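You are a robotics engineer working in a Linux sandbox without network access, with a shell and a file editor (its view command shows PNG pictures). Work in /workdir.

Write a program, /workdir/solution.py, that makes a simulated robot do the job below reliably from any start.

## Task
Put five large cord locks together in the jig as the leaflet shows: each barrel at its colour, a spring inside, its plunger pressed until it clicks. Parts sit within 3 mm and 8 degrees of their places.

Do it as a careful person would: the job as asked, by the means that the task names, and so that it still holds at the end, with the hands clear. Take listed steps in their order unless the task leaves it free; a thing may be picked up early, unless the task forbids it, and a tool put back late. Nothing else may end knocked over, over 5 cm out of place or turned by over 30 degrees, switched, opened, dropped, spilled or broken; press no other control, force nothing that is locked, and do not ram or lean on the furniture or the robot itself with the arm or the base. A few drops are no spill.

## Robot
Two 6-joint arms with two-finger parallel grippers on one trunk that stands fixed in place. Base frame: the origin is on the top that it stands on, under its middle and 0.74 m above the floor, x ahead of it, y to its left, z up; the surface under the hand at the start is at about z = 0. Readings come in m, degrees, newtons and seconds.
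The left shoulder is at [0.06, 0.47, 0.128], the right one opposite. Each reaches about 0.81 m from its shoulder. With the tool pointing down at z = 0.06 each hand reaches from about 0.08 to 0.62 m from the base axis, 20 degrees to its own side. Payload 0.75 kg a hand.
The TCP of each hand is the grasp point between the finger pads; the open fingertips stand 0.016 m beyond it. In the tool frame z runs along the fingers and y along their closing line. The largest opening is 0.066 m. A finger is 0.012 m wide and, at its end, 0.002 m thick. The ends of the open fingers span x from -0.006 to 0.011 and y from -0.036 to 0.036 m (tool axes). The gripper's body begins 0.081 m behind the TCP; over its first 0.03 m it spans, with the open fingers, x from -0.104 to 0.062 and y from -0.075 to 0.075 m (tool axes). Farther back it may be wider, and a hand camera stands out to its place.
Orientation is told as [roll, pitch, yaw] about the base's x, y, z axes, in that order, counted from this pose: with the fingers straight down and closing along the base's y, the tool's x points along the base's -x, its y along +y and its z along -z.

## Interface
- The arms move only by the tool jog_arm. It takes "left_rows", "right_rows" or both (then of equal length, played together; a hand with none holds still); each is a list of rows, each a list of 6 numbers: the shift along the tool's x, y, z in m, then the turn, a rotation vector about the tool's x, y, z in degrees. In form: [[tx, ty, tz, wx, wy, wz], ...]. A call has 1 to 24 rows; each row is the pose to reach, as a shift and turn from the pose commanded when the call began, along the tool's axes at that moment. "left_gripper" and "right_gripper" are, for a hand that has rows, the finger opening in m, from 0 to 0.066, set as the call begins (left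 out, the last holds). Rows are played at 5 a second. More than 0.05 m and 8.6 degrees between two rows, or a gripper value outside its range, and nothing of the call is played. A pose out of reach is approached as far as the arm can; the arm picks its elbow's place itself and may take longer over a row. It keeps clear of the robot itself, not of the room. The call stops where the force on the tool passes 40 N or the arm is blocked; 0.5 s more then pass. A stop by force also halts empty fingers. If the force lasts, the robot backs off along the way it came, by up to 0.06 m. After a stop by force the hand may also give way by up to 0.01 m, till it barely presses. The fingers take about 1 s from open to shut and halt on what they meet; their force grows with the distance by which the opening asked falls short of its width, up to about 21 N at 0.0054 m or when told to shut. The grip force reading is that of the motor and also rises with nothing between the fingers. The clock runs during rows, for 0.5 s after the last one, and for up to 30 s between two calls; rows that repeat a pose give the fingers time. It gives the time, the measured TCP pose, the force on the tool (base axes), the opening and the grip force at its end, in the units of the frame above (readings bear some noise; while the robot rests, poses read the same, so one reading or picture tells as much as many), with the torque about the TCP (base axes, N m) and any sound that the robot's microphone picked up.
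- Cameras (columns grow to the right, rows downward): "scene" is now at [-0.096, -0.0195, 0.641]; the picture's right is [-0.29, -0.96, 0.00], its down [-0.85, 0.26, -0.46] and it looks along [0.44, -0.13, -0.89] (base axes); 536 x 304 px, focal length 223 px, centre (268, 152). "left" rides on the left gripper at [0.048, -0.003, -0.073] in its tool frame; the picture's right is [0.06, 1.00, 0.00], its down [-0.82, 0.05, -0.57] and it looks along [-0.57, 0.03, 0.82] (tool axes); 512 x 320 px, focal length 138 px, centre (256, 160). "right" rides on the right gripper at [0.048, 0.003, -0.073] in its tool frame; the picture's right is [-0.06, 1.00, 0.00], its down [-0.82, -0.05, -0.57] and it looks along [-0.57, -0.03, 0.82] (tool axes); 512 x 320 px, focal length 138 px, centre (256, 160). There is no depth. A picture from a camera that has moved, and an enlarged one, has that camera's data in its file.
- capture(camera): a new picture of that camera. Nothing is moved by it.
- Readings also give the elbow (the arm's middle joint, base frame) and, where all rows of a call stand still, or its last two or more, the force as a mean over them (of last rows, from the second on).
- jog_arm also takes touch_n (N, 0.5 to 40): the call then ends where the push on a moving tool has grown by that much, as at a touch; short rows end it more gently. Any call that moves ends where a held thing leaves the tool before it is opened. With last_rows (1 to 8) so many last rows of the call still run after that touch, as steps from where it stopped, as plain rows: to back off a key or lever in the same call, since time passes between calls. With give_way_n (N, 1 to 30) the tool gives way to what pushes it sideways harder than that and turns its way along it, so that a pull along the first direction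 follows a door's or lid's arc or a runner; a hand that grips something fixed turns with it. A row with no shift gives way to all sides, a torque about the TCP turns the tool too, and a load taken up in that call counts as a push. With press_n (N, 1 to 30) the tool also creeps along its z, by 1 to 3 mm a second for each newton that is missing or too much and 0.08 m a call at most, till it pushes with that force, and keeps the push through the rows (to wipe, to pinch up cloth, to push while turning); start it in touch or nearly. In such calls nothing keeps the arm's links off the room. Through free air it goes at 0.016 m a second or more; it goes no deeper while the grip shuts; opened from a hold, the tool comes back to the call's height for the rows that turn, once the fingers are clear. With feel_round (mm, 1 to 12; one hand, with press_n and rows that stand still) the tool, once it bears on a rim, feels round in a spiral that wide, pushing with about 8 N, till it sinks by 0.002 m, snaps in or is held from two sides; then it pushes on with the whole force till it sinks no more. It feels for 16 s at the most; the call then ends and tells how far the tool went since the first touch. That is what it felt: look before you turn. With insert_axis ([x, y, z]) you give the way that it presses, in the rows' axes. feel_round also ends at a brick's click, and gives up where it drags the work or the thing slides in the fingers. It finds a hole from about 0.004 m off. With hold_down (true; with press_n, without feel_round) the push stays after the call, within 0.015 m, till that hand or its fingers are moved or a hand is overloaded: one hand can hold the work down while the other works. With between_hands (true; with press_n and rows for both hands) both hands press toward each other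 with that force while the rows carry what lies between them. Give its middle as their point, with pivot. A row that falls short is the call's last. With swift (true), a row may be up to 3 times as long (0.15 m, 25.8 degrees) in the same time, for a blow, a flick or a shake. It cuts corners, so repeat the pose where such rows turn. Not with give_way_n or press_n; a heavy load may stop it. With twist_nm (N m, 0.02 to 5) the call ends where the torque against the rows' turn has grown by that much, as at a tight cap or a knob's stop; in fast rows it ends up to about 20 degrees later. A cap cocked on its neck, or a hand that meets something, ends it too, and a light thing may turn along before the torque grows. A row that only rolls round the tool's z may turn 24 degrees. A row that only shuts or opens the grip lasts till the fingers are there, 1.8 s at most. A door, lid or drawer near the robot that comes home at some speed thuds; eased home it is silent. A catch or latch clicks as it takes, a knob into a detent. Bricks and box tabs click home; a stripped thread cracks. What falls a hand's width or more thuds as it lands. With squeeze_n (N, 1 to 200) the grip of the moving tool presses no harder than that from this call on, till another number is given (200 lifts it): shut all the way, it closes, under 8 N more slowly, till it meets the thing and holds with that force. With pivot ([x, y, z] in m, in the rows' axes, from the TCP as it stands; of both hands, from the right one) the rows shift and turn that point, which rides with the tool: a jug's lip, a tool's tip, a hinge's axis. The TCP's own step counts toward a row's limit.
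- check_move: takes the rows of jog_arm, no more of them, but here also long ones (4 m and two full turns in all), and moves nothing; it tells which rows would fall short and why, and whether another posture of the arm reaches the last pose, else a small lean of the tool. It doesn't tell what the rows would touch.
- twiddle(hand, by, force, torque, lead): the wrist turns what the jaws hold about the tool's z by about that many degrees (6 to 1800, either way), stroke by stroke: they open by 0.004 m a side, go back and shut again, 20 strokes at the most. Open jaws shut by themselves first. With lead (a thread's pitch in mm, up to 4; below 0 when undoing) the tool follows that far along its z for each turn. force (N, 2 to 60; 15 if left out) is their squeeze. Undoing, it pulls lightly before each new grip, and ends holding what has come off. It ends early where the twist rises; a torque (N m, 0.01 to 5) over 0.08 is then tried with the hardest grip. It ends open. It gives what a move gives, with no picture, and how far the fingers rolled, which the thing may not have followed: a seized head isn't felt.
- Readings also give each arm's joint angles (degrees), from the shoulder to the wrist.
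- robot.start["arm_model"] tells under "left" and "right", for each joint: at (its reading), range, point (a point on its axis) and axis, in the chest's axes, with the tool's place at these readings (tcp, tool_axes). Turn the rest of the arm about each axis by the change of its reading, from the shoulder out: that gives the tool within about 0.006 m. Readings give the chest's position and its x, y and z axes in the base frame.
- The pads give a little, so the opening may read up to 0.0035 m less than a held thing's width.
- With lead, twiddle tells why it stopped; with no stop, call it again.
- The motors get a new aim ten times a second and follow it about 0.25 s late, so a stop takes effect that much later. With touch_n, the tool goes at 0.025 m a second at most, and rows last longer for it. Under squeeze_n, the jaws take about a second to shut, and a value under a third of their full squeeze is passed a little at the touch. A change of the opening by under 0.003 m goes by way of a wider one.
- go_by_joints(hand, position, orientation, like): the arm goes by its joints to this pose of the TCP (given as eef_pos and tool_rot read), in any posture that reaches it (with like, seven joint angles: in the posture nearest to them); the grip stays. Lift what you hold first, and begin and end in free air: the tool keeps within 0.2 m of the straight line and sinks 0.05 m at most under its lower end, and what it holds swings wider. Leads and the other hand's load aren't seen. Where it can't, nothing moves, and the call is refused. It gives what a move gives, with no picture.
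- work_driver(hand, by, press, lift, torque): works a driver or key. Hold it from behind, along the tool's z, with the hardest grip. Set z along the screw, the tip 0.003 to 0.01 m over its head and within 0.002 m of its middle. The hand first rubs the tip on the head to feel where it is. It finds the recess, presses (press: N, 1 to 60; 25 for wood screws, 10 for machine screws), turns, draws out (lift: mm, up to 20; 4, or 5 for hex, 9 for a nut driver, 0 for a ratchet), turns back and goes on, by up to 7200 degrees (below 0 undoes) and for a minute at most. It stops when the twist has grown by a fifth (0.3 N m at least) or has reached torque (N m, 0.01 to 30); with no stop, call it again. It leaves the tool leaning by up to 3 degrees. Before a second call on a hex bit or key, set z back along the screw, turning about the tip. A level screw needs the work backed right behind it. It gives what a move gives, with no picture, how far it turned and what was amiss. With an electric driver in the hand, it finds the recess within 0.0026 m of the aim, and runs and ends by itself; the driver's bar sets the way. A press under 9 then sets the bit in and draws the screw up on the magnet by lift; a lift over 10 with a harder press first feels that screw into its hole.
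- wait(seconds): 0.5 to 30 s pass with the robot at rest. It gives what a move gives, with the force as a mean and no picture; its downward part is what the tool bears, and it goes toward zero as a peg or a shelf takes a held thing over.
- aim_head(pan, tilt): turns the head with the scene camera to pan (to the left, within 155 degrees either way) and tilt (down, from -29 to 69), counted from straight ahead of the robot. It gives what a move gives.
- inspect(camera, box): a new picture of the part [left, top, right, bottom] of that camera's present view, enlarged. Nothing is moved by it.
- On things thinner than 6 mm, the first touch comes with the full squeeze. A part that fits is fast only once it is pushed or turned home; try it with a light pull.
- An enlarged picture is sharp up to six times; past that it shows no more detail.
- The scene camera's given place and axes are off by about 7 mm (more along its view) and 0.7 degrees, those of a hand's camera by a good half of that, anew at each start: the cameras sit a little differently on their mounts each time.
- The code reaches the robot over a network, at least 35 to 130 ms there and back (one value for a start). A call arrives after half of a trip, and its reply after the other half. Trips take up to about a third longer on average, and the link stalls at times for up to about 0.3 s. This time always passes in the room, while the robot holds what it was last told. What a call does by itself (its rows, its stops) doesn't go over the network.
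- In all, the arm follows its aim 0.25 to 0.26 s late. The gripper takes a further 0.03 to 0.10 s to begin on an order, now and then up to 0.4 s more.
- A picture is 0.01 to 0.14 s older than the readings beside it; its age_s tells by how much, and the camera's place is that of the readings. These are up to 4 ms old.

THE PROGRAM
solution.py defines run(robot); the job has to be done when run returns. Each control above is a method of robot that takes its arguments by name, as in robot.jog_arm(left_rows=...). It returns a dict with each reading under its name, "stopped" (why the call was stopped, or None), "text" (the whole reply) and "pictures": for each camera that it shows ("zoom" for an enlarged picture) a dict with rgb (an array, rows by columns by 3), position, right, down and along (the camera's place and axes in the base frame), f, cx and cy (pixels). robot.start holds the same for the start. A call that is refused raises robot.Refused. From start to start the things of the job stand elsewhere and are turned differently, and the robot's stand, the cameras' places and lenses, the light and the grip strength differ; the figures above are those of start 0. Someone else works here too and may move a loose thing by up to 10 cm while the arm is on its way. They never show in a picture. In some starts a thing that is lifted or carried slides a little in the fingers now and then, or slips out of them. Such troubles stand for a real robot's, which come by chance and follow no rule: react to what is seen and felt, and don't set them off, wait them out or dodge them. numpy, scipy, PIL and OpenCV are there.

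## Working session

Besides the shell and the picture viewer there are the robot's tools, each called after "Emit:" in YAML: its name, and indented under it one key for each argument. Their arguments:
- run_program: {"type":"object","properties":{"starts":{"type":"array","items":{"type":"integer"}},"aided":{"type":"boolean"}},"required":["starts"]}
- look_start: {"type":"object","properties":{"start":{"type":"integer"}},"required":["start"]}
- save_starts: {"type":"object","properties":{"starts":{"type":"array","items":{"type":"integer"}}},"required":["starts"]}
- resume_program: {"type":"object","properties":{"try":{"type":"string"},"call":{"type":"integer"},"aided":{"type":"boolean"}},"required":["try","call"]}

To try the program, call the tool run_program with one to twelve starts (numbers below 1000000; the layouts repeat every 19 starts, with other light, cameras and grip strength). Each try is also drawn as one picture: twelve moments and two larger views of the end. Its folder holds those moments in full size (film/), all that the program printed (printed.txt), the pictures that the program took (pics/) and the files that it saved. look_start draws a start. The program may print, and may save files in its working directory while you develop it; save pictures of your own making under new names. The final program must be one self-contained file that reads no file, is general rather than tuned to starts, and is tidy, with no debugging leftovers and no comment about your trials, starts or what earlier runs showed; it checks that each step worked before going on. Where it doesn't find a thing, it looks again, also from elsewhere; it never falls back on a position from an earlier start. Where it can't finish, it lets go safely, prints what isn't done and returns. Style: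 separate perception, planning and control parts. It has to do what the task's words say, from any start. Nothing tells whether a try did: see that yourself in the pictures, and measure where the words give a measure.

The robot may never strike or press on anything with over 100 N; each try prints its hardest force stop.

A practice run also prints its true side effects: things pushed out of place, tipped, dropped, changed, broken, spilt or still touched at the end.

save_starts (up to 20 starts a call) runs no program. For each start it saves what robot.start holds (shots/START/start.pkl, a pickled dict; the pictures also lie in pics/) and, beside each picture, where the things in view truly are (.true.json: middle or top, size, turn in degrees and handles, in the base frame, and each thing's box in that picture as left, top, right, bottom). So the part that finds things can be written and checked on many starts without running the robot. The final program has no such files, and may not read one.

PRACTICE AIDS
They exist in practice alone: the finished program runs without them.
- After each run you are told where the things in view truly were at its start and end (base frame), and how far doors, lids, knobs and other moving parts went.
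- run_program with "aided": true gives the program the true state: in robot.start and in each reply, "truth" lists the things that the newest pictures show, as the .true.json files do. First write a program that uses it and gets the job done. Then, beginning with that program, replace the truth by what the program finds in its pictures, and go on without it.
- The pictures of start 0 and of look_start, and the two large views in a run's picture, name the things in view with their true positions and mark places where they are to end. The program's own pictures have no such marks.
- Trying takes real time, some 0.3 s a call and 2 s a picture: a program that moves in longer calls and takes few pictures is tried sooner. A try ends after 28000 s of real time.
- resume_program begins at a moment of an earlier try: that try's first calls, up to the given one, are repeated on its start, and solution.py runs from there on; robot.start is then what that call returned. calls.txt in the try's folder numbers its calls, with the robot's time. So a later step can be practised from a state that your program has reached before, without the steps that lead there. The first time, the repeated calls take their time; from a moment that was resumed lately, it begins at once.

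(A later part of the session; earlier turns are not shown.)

Emit:
run_program:
  starts: [76,77,78,79,80,81]
  aided: true

```text
start 76: the program ran to its end; ended at 2334 s after 1242 calls; force stops 1, the hardest at 40 N; side effects: none; picture: runs/026_start76/film.png
truly, at the start (base frame, m): jig base middle [0.24, -0.045, 0.019], turned -90.0 degrees; nest plate middle [0.12, -0.054, 0.007], turned -89.0 degrees; red lock barrel middle [0.182, 0.151, 0.016], turned 144.0 degrees; large coil spring middle [0.35, 0.082, 0.008], turned -84.0 degrees; yellow lock barrel middle [0.158, 0.099, 0.016], turned 151.0 degrees; large coil spring middle [0.323, -0.018, 0.008], turned -85.0 degrees; green lock barrel middle [0.128, 0.164, 0.016], turned -31.0 degrees; large coil spring middle [0.311, -0.14, 0.008], turned -177.0 degrees; blue lock barrel middle [0.335, 0.145, 0.016], turned 176.0 degrees; large coil spring middle [0.36, -0.12, 0.008], turned 12.0 degrees; white lock barrel middle [0.368, 0.031, 0.016], turned -17.0 degrees; large coil spring middle [0.225, -0.207, 0.008], turned -74.0 degrees; red lock plunger middle [0.253, -0.271, 0.016], turned -54.0 degrees; yellow lock plunger middle [0.328, -0.426, 0.016], turned -58.0 degrees; green lock plunger middle [0.062, -0.173, 0.016], turned -48.0 degrees; blue lock plunger middle [0.137, -0.302, 0.016], turned -51.0 degrees
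truly, at the end (base frame, m): jig base middle [0.24, -0.045, 0.019], turned -90.0 degrees; nest plate middle [0.238, -0.045, 0.025], turned -90.0 degrees; red lock barrel middle [0.241, 0.027, 0.034], turned 90.0 degrees; yellow lock barrel middle [0.24, -0.008, 0.034], turned 90.0 degrees; large coil spring middle [0.241, -0.008, 0.028], turned -112.0 degrees; green lock barrel middle [0.241, -0.044, 0.034], turned 90.0 degrees; large coil spring middle [0.241, -0.117, 0.028], turned -62.0 degrees; blue lock barrel middle [0.24, -0.08, 0.034], turned 90.0 degrees; large coil spring middle [0.241, -0.045, 0.028], turned 150.0 degrees; white lock barrel middle [0.24, -0.116, 0.034], turned -89.0 degrees; large coil spring middle [0.241, -0.08, 0.028], turned 142.0 degrees; red lock plunger middle [0.241, 0.027, 0.051], turned 91.0 degrees; yellow lock plunger middle [0.24, -0.008, 0.051], turned -90.0 degrees; green lock plunger middle [0.241, -0.044, 0.051], turned 90.0 degrees; blue lock plunger middle [0.24, -0.08, 0.051], turned 90.0 degrees; white lock plunger middle [0.24, -0.116, 0.051], turned -91.0 degrees
Again: the held thing left the tool.
Again: the held thing left the tool.
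Again: the held thing left the tool.
Again: the held thing left the tool.
Again: the spring for the red lock isn't in its barrel.
Again: the held thing left the tool.
Again: it isn't clear how the spring for the white lock is turned.
Again: stopped in row 1 (right hand): the force on the tool passed its limit at 40 N (the readings are from af
Again: the held thing left the tool.
Again: the red plunger doesn't show in its place.
Again: the held thing left the tool.
All five locks are put together.

start 77: the program ran to its end; ended at 2322 s after 1352 calls; force stops 0; side effects: none; picture: runs/026_start77/film.png
truly, at the start (base frame, m): jig base middle [0.34, 0.005, 0.019], turned -90.0 degrees; nest plate middle [0.156, -0.019, 0.007], turned -94.0 degrees; red lock barrel middle [0.261, 0.274, 0.016], turned -126.0 degrees; large coil spring middle [0.347, 0.175, 0.008], turned 13.0 degrees; yellow lock barrel middle [0.208, 0.136, 0.016], turned 124.0 degrees; green lock barrel middle [0.38, 0.314, 0.016], turned 140.0 degrees; large coil spring middle [0.461, -0.05, 0.008], turned 12.0 degrees; blue lock barrel middle [0.356, 0.213, 0.016], turned -160.0 degrees; large coil spring middle [0.422, 0.013, 0.008], turned -102.0 degrees; white lock barrel middle [0.442, 0.177, 0.016], turned 127.0 degrees; large coil spring middle [0.419, -0.074, 0.008], turned 141.0 degrees; red lock plunger middle [0.417, -0.227, 0.016], turned -150.0 degrees; yellow lock plunger middle [0.381, -0.273, 0.016], turned -41.0 degrees; green lock plunger middle [0.291, -0.255, 0.016], turned 162.0 degrees; blue lock plunger middle [0.275, -0.315, 0.016], turned 94.0 degrees; white lock plunger middle [0.409, -0.148, 0.016], turned -145.0 degrees
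truly, at the end (base frame, m): jig base middle [0.34, 0.005, 0.019], turned -90.0 degrees; nest plate middle [0.338, 0.005, 0.025], turned -90.0 degrees; red lock barrel middle [0.34, 0.077, 0.034], turned -91.0 degrees; yellow lock barrel middle [0.34, 0.041, 0.034], turned 89.0 degrees; green lock barrel middle [0.341, 0.005, 0.034], turned -89.0 degrees; large coil spring middle [0.341, 0.005, 0.028], turned 34.0 degrees; blue lock barrel middle [0.34, -0.03, 0.034], turned -91.0 degrees; large coil spring middle [0.34, 0.076, 0.028], turned -149.0 degrees; white lock barrel middle [0.34, -0.067, 0.034], turned 90.0 degrees; large coil spring middle [0.356, -0.039, 0.04], turned 160.0 degrees; red lock plunger middle [0.34, 0.077, 0.051], turned -93.0 degrees; yellow lock plunger middle [0.34, 0.041, 0.051], turned -90.0 degrees; green lock plunger middle [0.341, 0.005, 0.051], turned 91.0 degrees; blue lock plunger middle [0.34, -0.03, 0.051], turned -90.0 degrees; white lock plunger middle [0.409, -0.148, 0.016], turned -145.0 degrees; idler gear middle [0.33, -0.515, 0.005], turned -90.0 degrees
Again: the held thing left the tool.
Again: the held thing left the tool.
Again: the red barrel doesn't show in its place.
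Again: the held thing left the tool.
Again: the held thing left the tool.
Again: the held thing left the tool.
Again: the spring for the blue lock isn't in its barrel.
Again: the spring for the white lock isn't where it was.
Again: the spring for the white lock isn't where it was.
Again: the spring for the white lock isn't where it was.
Again: the spring for the white lock isn't where it was.
Again: the spring for the white lock isn't where it was.
Again: the spring for the white lock isn't where it was.
Again: the spring for the white lock isn't where it was.
Again: the spring for the white lock isn't where it was.
Again: the fingers missed the spring for the white lock.
Again: the spring for the white lock isn't in sight.
Again: the held thing left the tool.
Again: the held thing left the tool.
Not done: spring for the white lock, white plunger.

start 78: the program ran to its end; ended at 1905 s after 1456 calls; force stops 0; side effects: none; picture: runs/026_start78/film.png
truly, at the start (base frame, m): jig base middle [0.34, 0.005, 0.019], turned -90.0 degrees; nest plate middle [0.161, -0.042, 0.007], turned -72.0 degrees; red lock barrel middle [0.385, 0.292, 0.016], turned 74.0 degrees; large coil spring middle [0.414, 0.17, 0.008], turned -121.0 degrees; yellow lock barrel middle [0.315, 0.158, 0.016], turned -167.0 degrees; large coil spring middle [0.423, 0.116, 0.008], turned -89.0 degrees; green lock barrel middle [0.151, 0.144, 0.016], turned -50.0 degrees; large coil spring middle [0.385, -0.162, 0.008], turned 85.0 degrees; blue lock barrel middle [0.407, 0.239, 0.016], turned 70.0 degrees; white lock barrel middle [0.476, 0.153, 0.016], turned 67.0 degrees; red lock plunger middle [0.437, -0.258, 0.016], turned 100.0 degrees; yellow lock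 plunger middle [0.477, -0.247, 0.016], turned -97.0 degrees; green lock plunger middle [0.34, -0.217, 0.016], turned 68.0 degrees; blue lock plunger middle [0.326, -0.359, 0.016], turned -30.0 degrees; white lock plunger middle [0.452, -0.154, 0.016], turned -76.0 degrees; leaflet middle [0.609, 0.005, 0.133], turned -90.0 degrees
truly, at the end (base frame, m): jig base middle [0.34, 0.005, 0.019], turned -90.0 degrees; nest plate middle [0.338, 0.005, 0.025], turned -90.0 degrees; red lock barrel middle [0.347, 0.077, 0.041], turned -92.0 degrees; large coil spring middle [0.414, 0.17, 0.008], turned -121.0 degrees; yellow lock barrel middle [0.34, 0.042, 0.034], turned 91.0 degrees; large coil spring middle [0.34, 0.042, 0.028], turned 92.0 degrees; green lock barrel middle [0.34, 0.006, 0.034], turned 91.0 degrees; large coil spring middle [0.34, -0.067, 0.028], turned 29.0 degrees; blue lock barrel middle [0.334, -0.033, 0.042], turned -59.0 degrees; white lock barrel middle [0.34, -0.067, 0.034], turned -90.0 degrees; red lock plunger middle [0.437, -0.258, 0.016], turned 100.0 degrees; yellow lock plunger middle [0.34, 0.042, 0.051], turned -90.0 degrees; green lock plunger middle [0.34, 0.006, 0.051], turned -90.0 degrees; blue lock plunger middle [0.326, -0.359, 0.016], turned -30.0 degrees; white lock plunger middle [0.34, -0.067, 0.051], turned 90.0 degrees; idler gear middle [0.33, -0.515, 0.005], turned -90.0 degrees
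Again: the held thing left the tool.
Again: the held thing left the tool.
Again: the red barrel doesn't show in its place.
Again: the red barrel isn't in sight.
Again: the red barrel isn't where it was.
Again: the red barrel isn't where it was.
Again: the red barrel isn't in sight.
Again: the red barrel isn't where it was.
Again: the red barrel isn't where it was.
Again: the red barrel isn't in sight.
Again: the red barrel isn't where it was.
Again: the held thing left the tool.
Again: the blue barrel doesn't show in its place.
Again: the blue barrel isn't in sight.
Again: the blue barrel isn't in sight.
Again: the blue barrel isn't in sight.
Again: the blue barrel isn't in sight.
Again: the blue barrel isn't in sight.
Again: the blue barrel isn't in sight.
Again: the blue barrel isn't in sight.
Again: the blue barrel isn't in sight.
Not done: red barrel, blue barrel, spring for the red lock, spring for the blue lock, red plunger, blue plunge

start 79: the program ran to its end; ended at 2039 s after 1167 calls; force stops 0; side effects: none; picture: runs/026_start79/film.png
truly, at the start (base frame, m): jig base middle [0.34, 0.055, 0.019], turned -90.0 degrees; nest plate middle [0.138, 0.077, 0.007], turned 94.0 degrees; red lock barrel middle [0.51, 0.356, 0.016], turned 133.0 degrees; large coil spring middle [0.453, 0.187, 0.008], turned 41.0 degrees; yellow lock barrel middle [0.204, 0.191, 0.016], turned 0.0 degrees; large coil spring middle [0.414, 0.252, 0.008], turned 175.0 degrees; green lock barrel middle [0.275, 0.327, 0.016], turned -10.0 degrees; large coil spring middle [0.465, 0.133, 0.008], turned 175.0 degrees; blue lock barrel middle [0.455, 0.363, 0.016], turned 98.0 degrees; large coil spring middle [0.429, 0.036, 0.008], turned 148.0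 degrees; white lock barrel middle [0.27, 0.189, 0.016], turned 55.0 degrees; large coil spring middle [0.445, -0.046, 0.008], turned -50.0 degrees; red lock plunger middle [0.434, -0.144, 0.016], turned -104.0 degrees; yellow lock plunger middle [0.327, -0.112, 0.016], turned 30.0 degrees; green lock plunger middle [0.24, -0.052, 0.016], turned -140.0 degrees; blue lock plunger middle [0.277, -0.284, 0.016], turned 96.0 degrees
truly, at the end (base frame, m): jig base middle [0.34, 0.055, 0.019], turned -90.0 degrees; nest plate middle [0.338, 0.055, 0.025], turned -90.0 degrees; red lock barrel middle [0.34, 0.127, 0.034], turned -90.0 degrees; large coil spring middle [0.34, 0.091, 0.028], turned 145.0 degrees; yellow lock barrel middle [0.34, 0.091, 0.034], turned 90.0 degrees; large coil spring middle [0.34, 0.126, 0.028], turned 149.0 degrees; green lock barrel middle [0.34, 0.055, 0.034], turned 90.0 degrees; large coil spring middle [0.34, 0.055, 0.028], turned 82.0 degrees; blue lock barrel middle [0.34, 0.019, 0.034], turned 90.0 degrees; large coil spring middle [0.339, 0.019, 0.028], turned -80.0 degrees; white lock barrel middle [0.34, -0.017, 0.034], turned -90.0 degrees; large coil spring middle [0.34, -0.017, 0.028], turned 17.0 degrees; red lock plunger middle [0.34, 0.127, 0.051], turned 90.0 degrees; yellow lock plunger middle [0.34, 0.091, 0.051], turned 89.0 degrees; green lock plunger middle [0.34, 0.055, 0.051], turned -91.0 degrees; blue lock plunger middle [0.34, 0.019, 0.051], turned -90.0 degrees
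Again: the held thing left the tool.
Again: the held thing left the tool.
Again: the held thing left the tool.
Again: the held thing left the tool.
Again: the held thing left the tool.
Again: the held thing left the tool.
Again: the fingers missed the red plunger.
Again: the held thing left the tool.
All five locks are put together.

start 80: the program ran to its end; ended at 2301 s after 1292 calls; force stops 0; side effects: none; picture: runs/026_start80/film.png
truly, at the start (base frame, m): jig base middle [0.24, -0.045, 0.019], turned -90.0 degrees; nest plate middle [0.137, -0.099, 0.007], turned -102.0 degrees; red lock barrel middle [0.229, 0.183, 0.016], turned 80.0 degrees; large coil spring middle [0.365, 0.08, 0.008], turned -39.0 degrees; yellow lock barrel middle [0.128, 0.067, 0.016], turned 54.0 degrees; large coil spring middle [0.307, 0.07, 0.008], turned -167.0 degrees; green lock barrel middle [0.196, 0.126, 0.016], turned -130.0 degrees; large coil spring middle [0.35, -0.05, 0.008], turned -110.0 degrees; blue lock barrel middle [0.309, 0.141, 0.016], turned -26.0 degrees; large coil spring middle [0.296, -0.227, 0.008], turned 46.0 degrees; white lock barrel middle [0.261, 0.131, 0.016], turned 153.0 degrees; large coil spring middle [0.377, -0.102, 0.008], turned -28.0 degrees; red lock plunger middle [0.183, -0.304, 0.016], turned 106.0 degrees; yellow lock plunger middle [0.297, -0.36, 0.016], turned -14.0 degrees; green lock plunger middle [0.021, -0.289, 0.016], turned -48.0 degrees; blue lock plunger middle [0.163, -0.25, 0.016], turned 128.0 degrees
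truly, at the end (base frame, m): jig base middle [0.24, -0.045, 0.019], turned -90.0 degrees; nest plate middle [0.237, -0.045, 0.025], turned -90.0 degrees; red lock barrel middle [0.163, -0.101, 0.01], turned -60.0 degrees; large coil spring middle [0.242, 0.027, 0.026], turned 24.0 degrees; large coil spring middle [0.24, -0.009, 0.028], turned 106.0 degrees; green lock barrel middle [0.24, -0.045, 0.034], turned 90.0 degrees; blue lock barrel middle [0.24, -0.081, 0.034], turned -90.0 degrees; white lock barrel middle [0.24, -0.118, 0.034], turned 94.0 degrees; red lock plunger middle [0.242, 0.026, 0.049], turned -89.0 degrees; yellow lock plunger middle [0.24, -0.009, 0.051], turned -88.0 degrees; green lock plunger middle [0.24, -0.045, 0.051], turned 89.0 degrees; blue lock plunger middle [0.24, -0.081, 0.051], turned -90.0 degrees; white lock plunger middle [0.24, -0.118, 0.051], turned 97.0 degrees; idler gear middle [0.23, -0.565, 0.005], turned -90.0 degrees; thumb nut middle [0.34, -0.565, 0.008], turned -90.0 degrees; spindle gear middle [0.275, -0.65, 0.038], turned -90.0 degrees
Again: the held thing left the tool.
Again: the fingers missed the nest plate.
Again: the fingers missed the nest plate.
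Again: the fingers missed the nest plate.
Again: the fingers missed the nest plate.
Again: the held thing left the tool.
Again: the held thing left the tool.
Again: the held thing left the tool.
Again: the held thing left the tool.
Again: the held thing left the tool.
Again: the held thing left the tool.
Not done: red plunger.

start 81: the program ran to its end; ended at 2117 s after 1217 calls; force stops 0; side effects: none; picture: runs/026_start81/film.png
truly, at the start (base frame, m): jig base middle [0.34, 0.055, 0.019], turned -90.0 degrees; nest plate middle [0.148, 0.063, 0.007], turned -86.0 degrees; red lock barrel middle [0.254, 0.278, 0.016], turned -177.0 degrees; large coil spring middle [0.456, 0.084, 0.008], turned -77.0 degrees; yellow lock barrel middle [0.221, 0.145, 0.016], turned 16.0 degrees; large coil spring middle [0.414, 0.117, 0.008], turned 11.0 degrees; green lock barrel middle [0.208, 0.35, 0.016], turned -131.0 degrees; large coil spring middle [0.45, 0.119, 0.008], turned 106.0 degrees; blue lock barrel middle [0.44, 0.182, 0.016], turned -64.0 degrees; large coil spring middle [0.449, 0.022, 0.008], turned 78.0 degrees; white lock barrel middle [0.33, 0.299, 0.016], turned 0.0 degrees; large coil spring middle [0.463, -0.045, 0.008], turned -72.0 degrees; red lock plunger middle [0.377, -0.126, 0.016], turned -54.0 degrees; yellow lock plunger middle [0.32, -0.215, 0.016], turned 155.0 degrees; green lock plunger middle [0.205, -0.141, 0.016], turned -119.0 degrees; blue lock plunger middle [0.136, -0.215, 0.016], turned 81.0 degrees
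truly, at the end (base frame, m): jig base middle [0.34, 0.055, 0.019], turned -90.0 degrees; nest plate middle [0.338, 0.055, 0.025], turned -90.0 degrees; red lock barrel middle [0.34, 0.126, 0.034], turned 90.0 degrees; large coil spring middle [0.341, 0.055, 0.028], turned -162.0 degrees; yellow lock barrel middle [0.34, 0.09, 0.034], turned -90.0 degrees; large coil spring middle [0.341, 0.126, 0.028], turned 179.0 degrees; green lock barrel middle [0.341, 0.055, 0.034], turned 89.0 degrees; large coil spring middle [0.34, 0.091, 0.028], turned -165.0 degrees; blue lock barrel middle [0.341, 0.019, 0.034], turned 90.0 degrees; large coil spring middle [0.341, 0.018, 0.028], turned 60.0 degrees; white lock barrel middle [0.341, -0.017, 0.034], turned 89.0 degrees; large coil spring middle [0.341, -0.017, 0.028], turned -29.0 degrees; red lock plunger middle [0.34, 0.126, 0.051], turned 90.0 degrees; yellow lock plunger middle [0.34, 0.09, 0.051], turned 90.0 degrees; green lock plunger middle [0.341, 0.055, 0.051], turned 89.0 degrees; blue lock plunger middle [0.341, 0.019, 0.051], turned -90.0 degrees
Again: the held thing left the tool.
Again: the fingers missed the nest plate.
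Again: the fingers missed the nest plate.
Again: the held thing left the tool.
Again: the held thing left the tool.
Again: the blue barrel doesn't show in its place.
Again: the left arm fell short.
Again: the fingers missed the blue barrel.
Again: the blue barrel isn't where it was.
Again: the blue barrel isn't where it was.
Again: the held thing left the tool.
Again: the held thing left the tool.
Again: the held thing left the tool.
Again: the held thing left the tool.
All five locks are put together.
```

```bash
cd /workdir; ls; ls src dev; wc -l src/*; cat dev/build.sh
```

```text
dev
pics
runs
shots
solution.py
src
start0
dev:
a.png
b.png
ba.py
ba_base.py
ba_fing.py
ba_parts.py
ba_plate.py
ba_spring.py
base.py
basek.py
build.sh
c_mix.py
c_plate.py
det0.py
det1.py
drops.py
e1.py
e2.py
e3.py
e4.py
e5.py
ed.py
fake.py
fall.py
fit0.py
fits_017_start1.pkl
fits_017_start8.pkl
fr.py
kin.py
kinfit.py
lands.py
lay.py
lib.py
m.png
m1.png
m2.png
mont.py
mt.py
ov.py
pano.py
pic.py
plate1.py
plate_ba.pkl
reach.py
rec.py
rect.py
replay.py
show.py
src_019
src_020
src_022
sum.py
t1.py
t10.py
t11.pkl
t11.py
t12.py
t13.py
t14.py
t15.py
t16.py
t17.py
t18.py
t19.py
t2.py
t20.py
t21.py
t22.py
t23.py
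t3.py
t4.py
t5.py
t6.py
t7.py
t8.py
t9.py
tr.py
views.py
x_data.py
x_drop.py
x_fall.py
x_first.py
x_full.py
x_prov.py
x_spring.py
x_survey.py
x_trunk.py

src:
00_head.py
10_geo.py
20_edges.py
25_parts.py
30_view.py
35_calib.py
40_find.py
45_bench.py
50_control.py
60_plan.py
70_job.py
   25 src/00_head.py
  110 src/10_geo.py
  116 src/20_edges.py
  124 src/25_parts.py
  201 src/30_view.py
  164 src/35_calib.py
  175 src/40_find.py
  279 src/45_bench.py
  216 src/50_control.py
  235 src/60_plan.py
  398 src/70_job.py
 2043 total
#!/bin/bash
# usage: build.sh [extra files...]  -> solution.py
cd /workdir; cat src/[0-7]*.py "$@" > solution.py; python3 -c "import ast;ast.parse(open('solution.py').read())"
```

```bash
cd /workdir; cat src/00_head.py src/10_geo.py src/20_edges.py src/25_parts.py
```

```text
"""Put five cord locks together in the jig, in the leaflet's order.

The file has four parts: geometry (poses and the shapes of the parts), perception
(finding and measuring things in pictures), control (the soft arms) and planning
(grasps, the steps of the job and their checks). Lengths are in metres.
"""
import contextlib
import copy
import itertools
from typing import NamedTuple

import cv2
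import numpy as np
from scipy.spatial import KDTree
from scipy.spatial.transform import Rotation

MM = 0.001
DEG = np.pi / 180
COLOURS = ("red", "yellow", "green", "blue", "white")


class Trouble(Exception):
    """A step did not work."""


# ----------------------------------------------------------------------------------
# Geometry: poses
# ----------------------------------------------------------------------------------

def pose(position=(0, 0, 0), rotation=None):
    T = np.eye(4)
    T[:3, 3] = position
    if rotation is not None:
        T[:3, :3] = rotation
    return T


def turn(vector):
    return cv2.Rodrigues(np.asarray(vector, float))[0]


def turn_vector(R):
    sine = np.array([R[2, 1] - R[1, 2], R[0, 2] - R[2, 0], R[1, 0] - R[0, 1]]) / 2
    cosine, size = (np.trace(R) - 1) / 2, np.sqrt(sine @ sine)
    if cosine < -0.9:
        return Rotation.from_matrix(R).as_rotvec()
    return sine * np.arctan2(size, cosine) / max(size, 1e-12)


def flat(x, y, z=0.0, yaw=0.0):
    """The pose of something upright."""
    return pose((x, y, z), turn((0, 0, yaw)))


def inverse(T):
    return pose(-T[:3, :3].T @ T[:3, 3], T[:3, :3].T)


def carry(T, points):
    return np.asarray(points) @ T[:3, :3].T + T[:3, 3]


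def nudge(step):
    """The pose made of a shift and a rotation vector."""
    return pose(step[:3], turn(step[3:]))


def difference(A, B):
    """Shift and rotation vector that lead from A to B, in A's axes."""
    D = inverse(A) @ B
    return np.concatenate([D[:3, 3], turn_vector(D[:3, :3])])


def yaw_of(T):
    return np.arctan2(T[1, 0], T[0, 0])


def tilt_of(T):
    return np.arccos(np.clip(T[2, 2], -1, 1))


def wrap(angle, period=2 * np.pi):
    return (angle + period / 2) % period - period / 2


def norm(v):
    return np.linalg.norm(v, axis=-1)


def unit(v):
    return v / np.maximum(norm(v)[..., None], 1e-12)


def between(A, B, share):
    return A @ nudge(share * difference(A, B))


def raised(T, height):
    return pose((0, 0, height)) @ T


def levelled(T, z=0.0):
    return flat(T[0, 3], T[1, 3], z, yaw_of(T))


def stands(T):
    """Whether something with this pose is upright on the table."""
    return tilt_of(T) < 8 * DEG and T[2, 3] < 8 * MM


def settled(T):
    return levelled(T) if stands(T) else T


def turned(T, angles, about=(0, 0, 0)):
    """The pose turned by each of these degrees about the vertical through one of its points."""
    pivot = carry(T, about)
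    return [flat(*pivot, angle * DEG) @ pose(-pivot) @ T for angle in angles]


def fan(widest, step):
    """Angles to both sides at about this step, the middle one first."""
    return np.array(sorted(np.linspace(-widest, widest, 2 * int(np.ceil(widest / step)) + 1), key=abs))


def spread(shift, angle):
    """Six uncertainties, from millimetres and degrees."""
    return np.concatenate([np.broadcast_to(shift, 3) * MM, np.broadcast_to(angle, 3) * DEG])


def in_axes(T, slack):
    """The same uncertainties along and about the axes of a pose."""
    return (slack.reshape(2, 3) @ T[:3, :3] ** 2).ravel()


# ----------------------------------------------------------------------------------
# Geometry: shapes, as points along their edges (drawn in millimetres)
# ----------------------------------------------------------------------------------

def oval(a, b, z, power=2.0, x=0.0, y=0.0, corners=32):
    t = (np.arange(corners) + 0.5) * 2 * np.pi / corners
    c, s = np.cos(t), np.sin(t)
    r = (abs(c) ** power + abs(s) ** power) ** (-1 / power)
    return np.c_[x + a * r * c, y + b * r * s, np.full(corners, z)]


def oblong(a, b, z, x=0.0, y=0.0):
    return np.array([(x + a, y - b, z), (x + a, y + b, z), (x - a, y + b, z), (x - a, y - b, z)])


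def through(a, b, z, power=2.0, x=0.0, y=0.0, clear=True):
    """A test whether sight lines pass through a level oval, or else past it."""
    def test(points, eye):
        share = (z - points[:, 2:]) / (eye[2] - points[:, 2:])
        crossing = (points + share * (eye - points))[:, :2]
        inside = (abs((crossing - (x, y)) / (a, b)) ** power).sum(1) < 1
        return (inside == clear) | (share[:, 0] <= 0) | (share[:, 0] >= 1)
    return test


class Edges:
    """Points along straight pieces, each with the normals of the two faces that meet there."""

    def __init__(self, starts, ends, faces, sharp, spacing, test=None):
        counts = np.maximum(np.round(norm(ends - starts) / spacing), 1).astype(int)
        piece = np.repeat(np.arange(len(starts)), counts)
        share = np.concatenate([(np.arange(n) + 0.5) / n for n in counts])[:, None]
        self.points = starts[piece] + share * (ends - starts)[piece]
        self.tangents = unit(ends - starts)[piece]
        self.faces, self.sharp, self.test = faces[piece], sharp[piece], test

    def seen(self, eye):
        facing = (self.faces * (eye - self.points)[:, None]).sum(2) > 0
        shown = (facing[:, 0] != facing[:, 1]) | (facing[:, 0] & self.sharp)
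        return shown & self.test(self.points, eye) if self.test else shown


def skin(loops, spacing, test=None, soft=(), hidden=()):
    """The edges of a surface over level loops: upward for a body, downward for a hole.

    Soft loops show only as an outline, hidden ones not at all.
    """
    loops = np.array(loops, float)
    ahead = np.roll(loops, -1, 1)
    along, middle = ahead - loops, (ahead + loops) / 2
    bands = unit(np.cross(along[:-1] + along[1:], middle[1:] - middle[:-1]))
    rise = np.sign(np.diff(loops[:, 0, 2]))
    caps = [np.broadcast_to((0, 0, s), bands[:1].shape) for s in (-rise[0], rise[-1])]
    capped = np.concatenate([caps[0], bands, caps[1]])
    pieces = []
    for i in set(range(len(loops))) - set(hidden):
        sharp = np.full(len(loops[i]), i not in soft)
        pieces.append((loops[i], ahead[i], np.stack([capped[i], capped[i + 1]], 1), sharp))
    for i, band in enumerate(bands):
        faces = np.stack([np.roll(band, 1, 0), band], 1)
        if abs(loops[i + 1, 0, 2] - loops[i, 0, 2]) > spacing:
            pieces.append((loops[i], loops[i + 1], faces, faces.prod(1).sum(1) < 0.5))
    return Edges(*map(np.concatenate, zip(*pieces)), spacing, test)


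def marks(corners, spacing, normal=(0, 0, 1), test=None):
    """A line drawn on a face."""
    corners = np.array(corners, float)
    n = len(corners) - 1
    faces = np.broadcast_to(np.array(normal, float), (n, 2, 3))
    return Edges(corners[:-1], corners[1:], faces, np.ones(n, bool), spacing, test)


class Shape:
    """The edges of a thing, and the corners of the convex lumps with which it hides others."""

    def __init__(self, name, groups, lumps, power=2.0):
        self.name, self.groups = name, groups
        self.points = np.concatenate([g.points for g in groups]) * MM
        self.tangents = np.concatenate([g.tangents for g in groups])
        self.lumps = [np.concatenate(lump) * MM for lump in lumps]
        self.corners = np.concatenate(self.lumps)
        self.size = np.ptp(self.corners, axis=0)
        self.middle = self.size * (0, 0, 0.5)
        self.baffles = []
        for low, high in ((lump.min(0), lump.max(0)) for lump in self.lumps):
            half, middle = (high - low)[:2] / 2 - 0.2 * MM, (high + low)[:2] / 2
            self.baffles += [through(*half, z, power, *middle, clear=False)
                             for z in np.linspace(low[2], high[2], 4)[1:]]

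    def seen(self, eye):
        return np.concatenate([g.seen(eye / MM) for g in self.groups])


class Assembly:
    """Shapes that stand together, each at its offset, and hide one another."""

    def __init__(self, members, only=None):
        self.name, self.members = "jig", members
        self.points = np.concatenate([shape.points + offset for shape, offset in members])
        self.tangents = np.concatenate([shape.tangents for shape, _ in members])
        self.lumps = [lump + offset for shape, offset in members for lump in shape.lumps]
        self.corners = np.concatenate(self.lumps)
        self.owners = np.repeat(range(len(members)), [len(shape.points) for shape, _ in members])
        self.wanted = True if only is None else np.isin(self.owners, only)

    def seen(self, eye):
        seen = np.concatenate([shape.seen(eye - offset) for shape, offset in self.members])
        seen &= self.wanted
        for index, (shape, offset) in enumerate(self.members):
            for passes in shape.baffles:
                others = seen & (self.owners != index)
                seen[others] = passes(self.points[others] - offset, eye - offset)
        return seen


# The barrels, plungers and pockets share one rounded-oblong section.
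POWER = 2.5
BASE_TOP, PIN_TOP, PLATE_TOP = 18.0, 38.0, 14.0
BARREL_TOP, PLUNGER_TOP, PLUNGER_NECK, SPRING_TOP = 31.7, 30.6, 20.9, 15.0
SPRING_SEAT, PLUNGER_SEAT = 2.5, 17.7
RIM = BASE_TOP + BARREL_TOP
POCKETS, ROW, WEB = 36.0 * np.arange(-2, 3), 2.5, 13.0
PINS = ((-101.1, 4.0), (103.1, 6.0))


def section(a, b, steps, x=0.0, y=0.0, power=POWER, corners=32):
    """Loops of one section, each widened by so much and at such a height."""
    return [oval(a + more, b + more, z, power, x, y, corners) for more, z in steps]


def cross_holes(a, b, z, test=None):
    t = np.linspace(0, 2 * np.pi, 13)
    x = 4 * np.cos(t)
    y = b * (1 - abs(x / a) ** POWER) ** (1 / POWER)
    return [marks(np.c_[x, side * y, z + 4 * np.sin(t)], 5, (0, side, 0), test) for side in (-1, 1)]


def base_shape():
    block = [oblong(124.9 + d, 37.0 + d, z) for d, z in ((-0.7, 0), (0, 0.7), (0, 17.3), (-0.7, 18))]
    steps = ((0, BASE_TOP), (0, PIN_TOP - 1.6), (-1.5, PIN_TOP))
    pins = [section(r, r, steps, x, power=2, corners=16) for x, r in PINS]
    groups = [skin(block, 4, soft=range(4))] + [skin(pin, 2.5) for pin in pins]
    return Shape("base", groups, [block] + pins, power=30)


def plate_shape():
    top = PLATE_TOP
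    block = [oblong(116.9, 23.4, z) for z in (0, top)]
    groups = [skin(block, 4)]
    for x in POCKETS:
        tab = [(x - 10, -23, top), (x - 10, -13.6, top), (x + 10, -13.6, top), (x + 10, -23, top)]
        pocket = section(13.25, 10.25, ((1, top), (0, top - 1), (0, 0)), x, ROW, corners=24)
        mouth = through(13.35, 10.35, top - 1, POWER, x, ROW)
        groups += [marks(tab, 2.5), skin(pocket, 20, mouth, soft=(1, 2))]
    return Shape("nest plate", groups, [block], power=30)


def barrel_shape():
    top = BARREL_TOP
    steps = ((-0.8, 0), (0, 0.8), (0, top), (-1.3, top + 0.01), (-2.05, top - 1.05), (-2.05, top - 2))
    loops = section(13, 10, steps)
    groups = [skin(loops, 2.5, soft=(0, 1), hidden=(5,))] + cross_holes(13, 10, 23)
    return Shape("barrel", groups, [loops[:3]], POWER)


def plunger_shape():
    head = section(13, 10, ((0, PLUNGER_NECK), (0, PLUNGER_TOP - 2.1), (-0.95, PLUNGER_TOP)))
    stem = section(10.55, 7.58, ((-1, 0), (0, 1), (0, PLUNGER_NECK)))
    past = through(13, 10, PLUNGER_NECK, POWER, clear=False)
    groups = [skin(head, 2.5, soft=(1,)), skin(stem, 2.5, past, soft=(0, 1), hidden=(2,))]
    return Shape("plunger", groups + cross_holes(10.55, 7.58, 11.9, past), [head, stem], POWER)


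def spring_shape():
    def tube(radius, low, high):
        return section(radius, radius, ((0, low), (0, high)), power=2, corners=24)
    coil = skin(tube(5.83, 1.5, SPRING_TOP - 1.5), 1.2, soft=(0, 1))
    bore = skin(tube(4.63, SPRING_TOP - 0.7, 0.7), 30, through(4.7, 4.7, SPRING_TOP - 0.71), soft=(0, 1))
    return Shape("spring", [coil, bore], [tube(5.88, 0, SPRING_TOP)])


UP, DOWN = np.array([0, 0, 1.0]), pose(rotation=np.diag([-1.0, 1.0, -1.0]))
# In the tool's frame: the middle between the pads, the fingers' tips and the gripper's body.
PAD = np.array([3.0, 0, 12.0]) * MM
TIPS = np.array([(x, y, 16) for x in (-2, 8) for y in (-12, 12)]) * MM
BODY = np.array([(x, side * y, z) for x, y in ((-30, 75), (30, 75), (75, 25), (-104, 30))
                 for side in (-1, 1) for z in (-75, -110)]) * MM


def trunk_gap(tool, load=PAD):
    """How far the hand, with these points of its load, is from the trunk's axis, seen from above."""
    points = carry(tool, np.vstack([BODY, load]))[:, :2].astype(np.float32)
    return -cv2.pointPolygonTest(cv2.convexHull(points), (0, 0), True)


def swung(angle):
    """A turn by so many degrees about the line between the finger pads, in the tool's frame."""
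    return pose(PAD, turn((0, angle * DEG, 0))) @ pose(-PAD)


def fingers_shape(opening):
    """The two fingers in the tool's frame, as their camera sees them."""
    tip = [(7.9, 0, 16), (-1.8, 0, 16), (-12.6, 3, -14)]
    back = [(7.9, 2.4, 16), (12.5, 11.7, -6)]
    wedge = tip + back + [(-1.8, 2.4, 16), (18, 23, -32), (-24, 6, -45), (-24, 40, -45)]
    knuckle = [(x, y, z) for x, z in ((20, -28), (24, -50), (-20, -45)) for y in (12, 120)]
    groups, lumps = [], []
    for side in (-1, 1):
        def put(points):
            return (np.array(points, float) + (0, opening / MM / 2, 0)) * (1, side, 1)
        groups += [marks(put(line), 1.5, (0, 0, -1)) for line in (tip, back)]
        lumps += [[put(wedge)], [put(knuckle)]]
    return Shape("fingers", groups, lumps)


BASE, PLATE = base_shape(), plate_shape()
BARREL, PLUNGER, SPRING = barrel_shape(), plunger_shape(), spring_shape()


def lying(shape):
    """The pose of a small part that has fallen on its wide side."""
    R = turn(((83 if shape is PLUNGER else 90) * DEG, 0, 0))
    return pose((0, shape.middle[2], -(shape.corners @ R[2]).min()), R)


def span_of(shape, grip):
    """How far apart a part keeps the fingers; along the plate they hold a web between two pockets."""
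    if abs(grip[1, 1]) > 0.7:
        return shape.size[1]
    return WEB * MM if shape is PLATE else shape.size[0]


def twins(shape, T):
    """The poses in which a part looks the same as in this one."""
    poses = turned(np.eye(4), range(0, 360, {PLATE: 360, SPRING: 30}.get(shape, 180)))
    flips = [np.eye(4)] + [pose(2 * shape.middle) @ DOWN] * (shape is SPRING)
    return [T @ P @ flip for flip in flips for P in poses]
```

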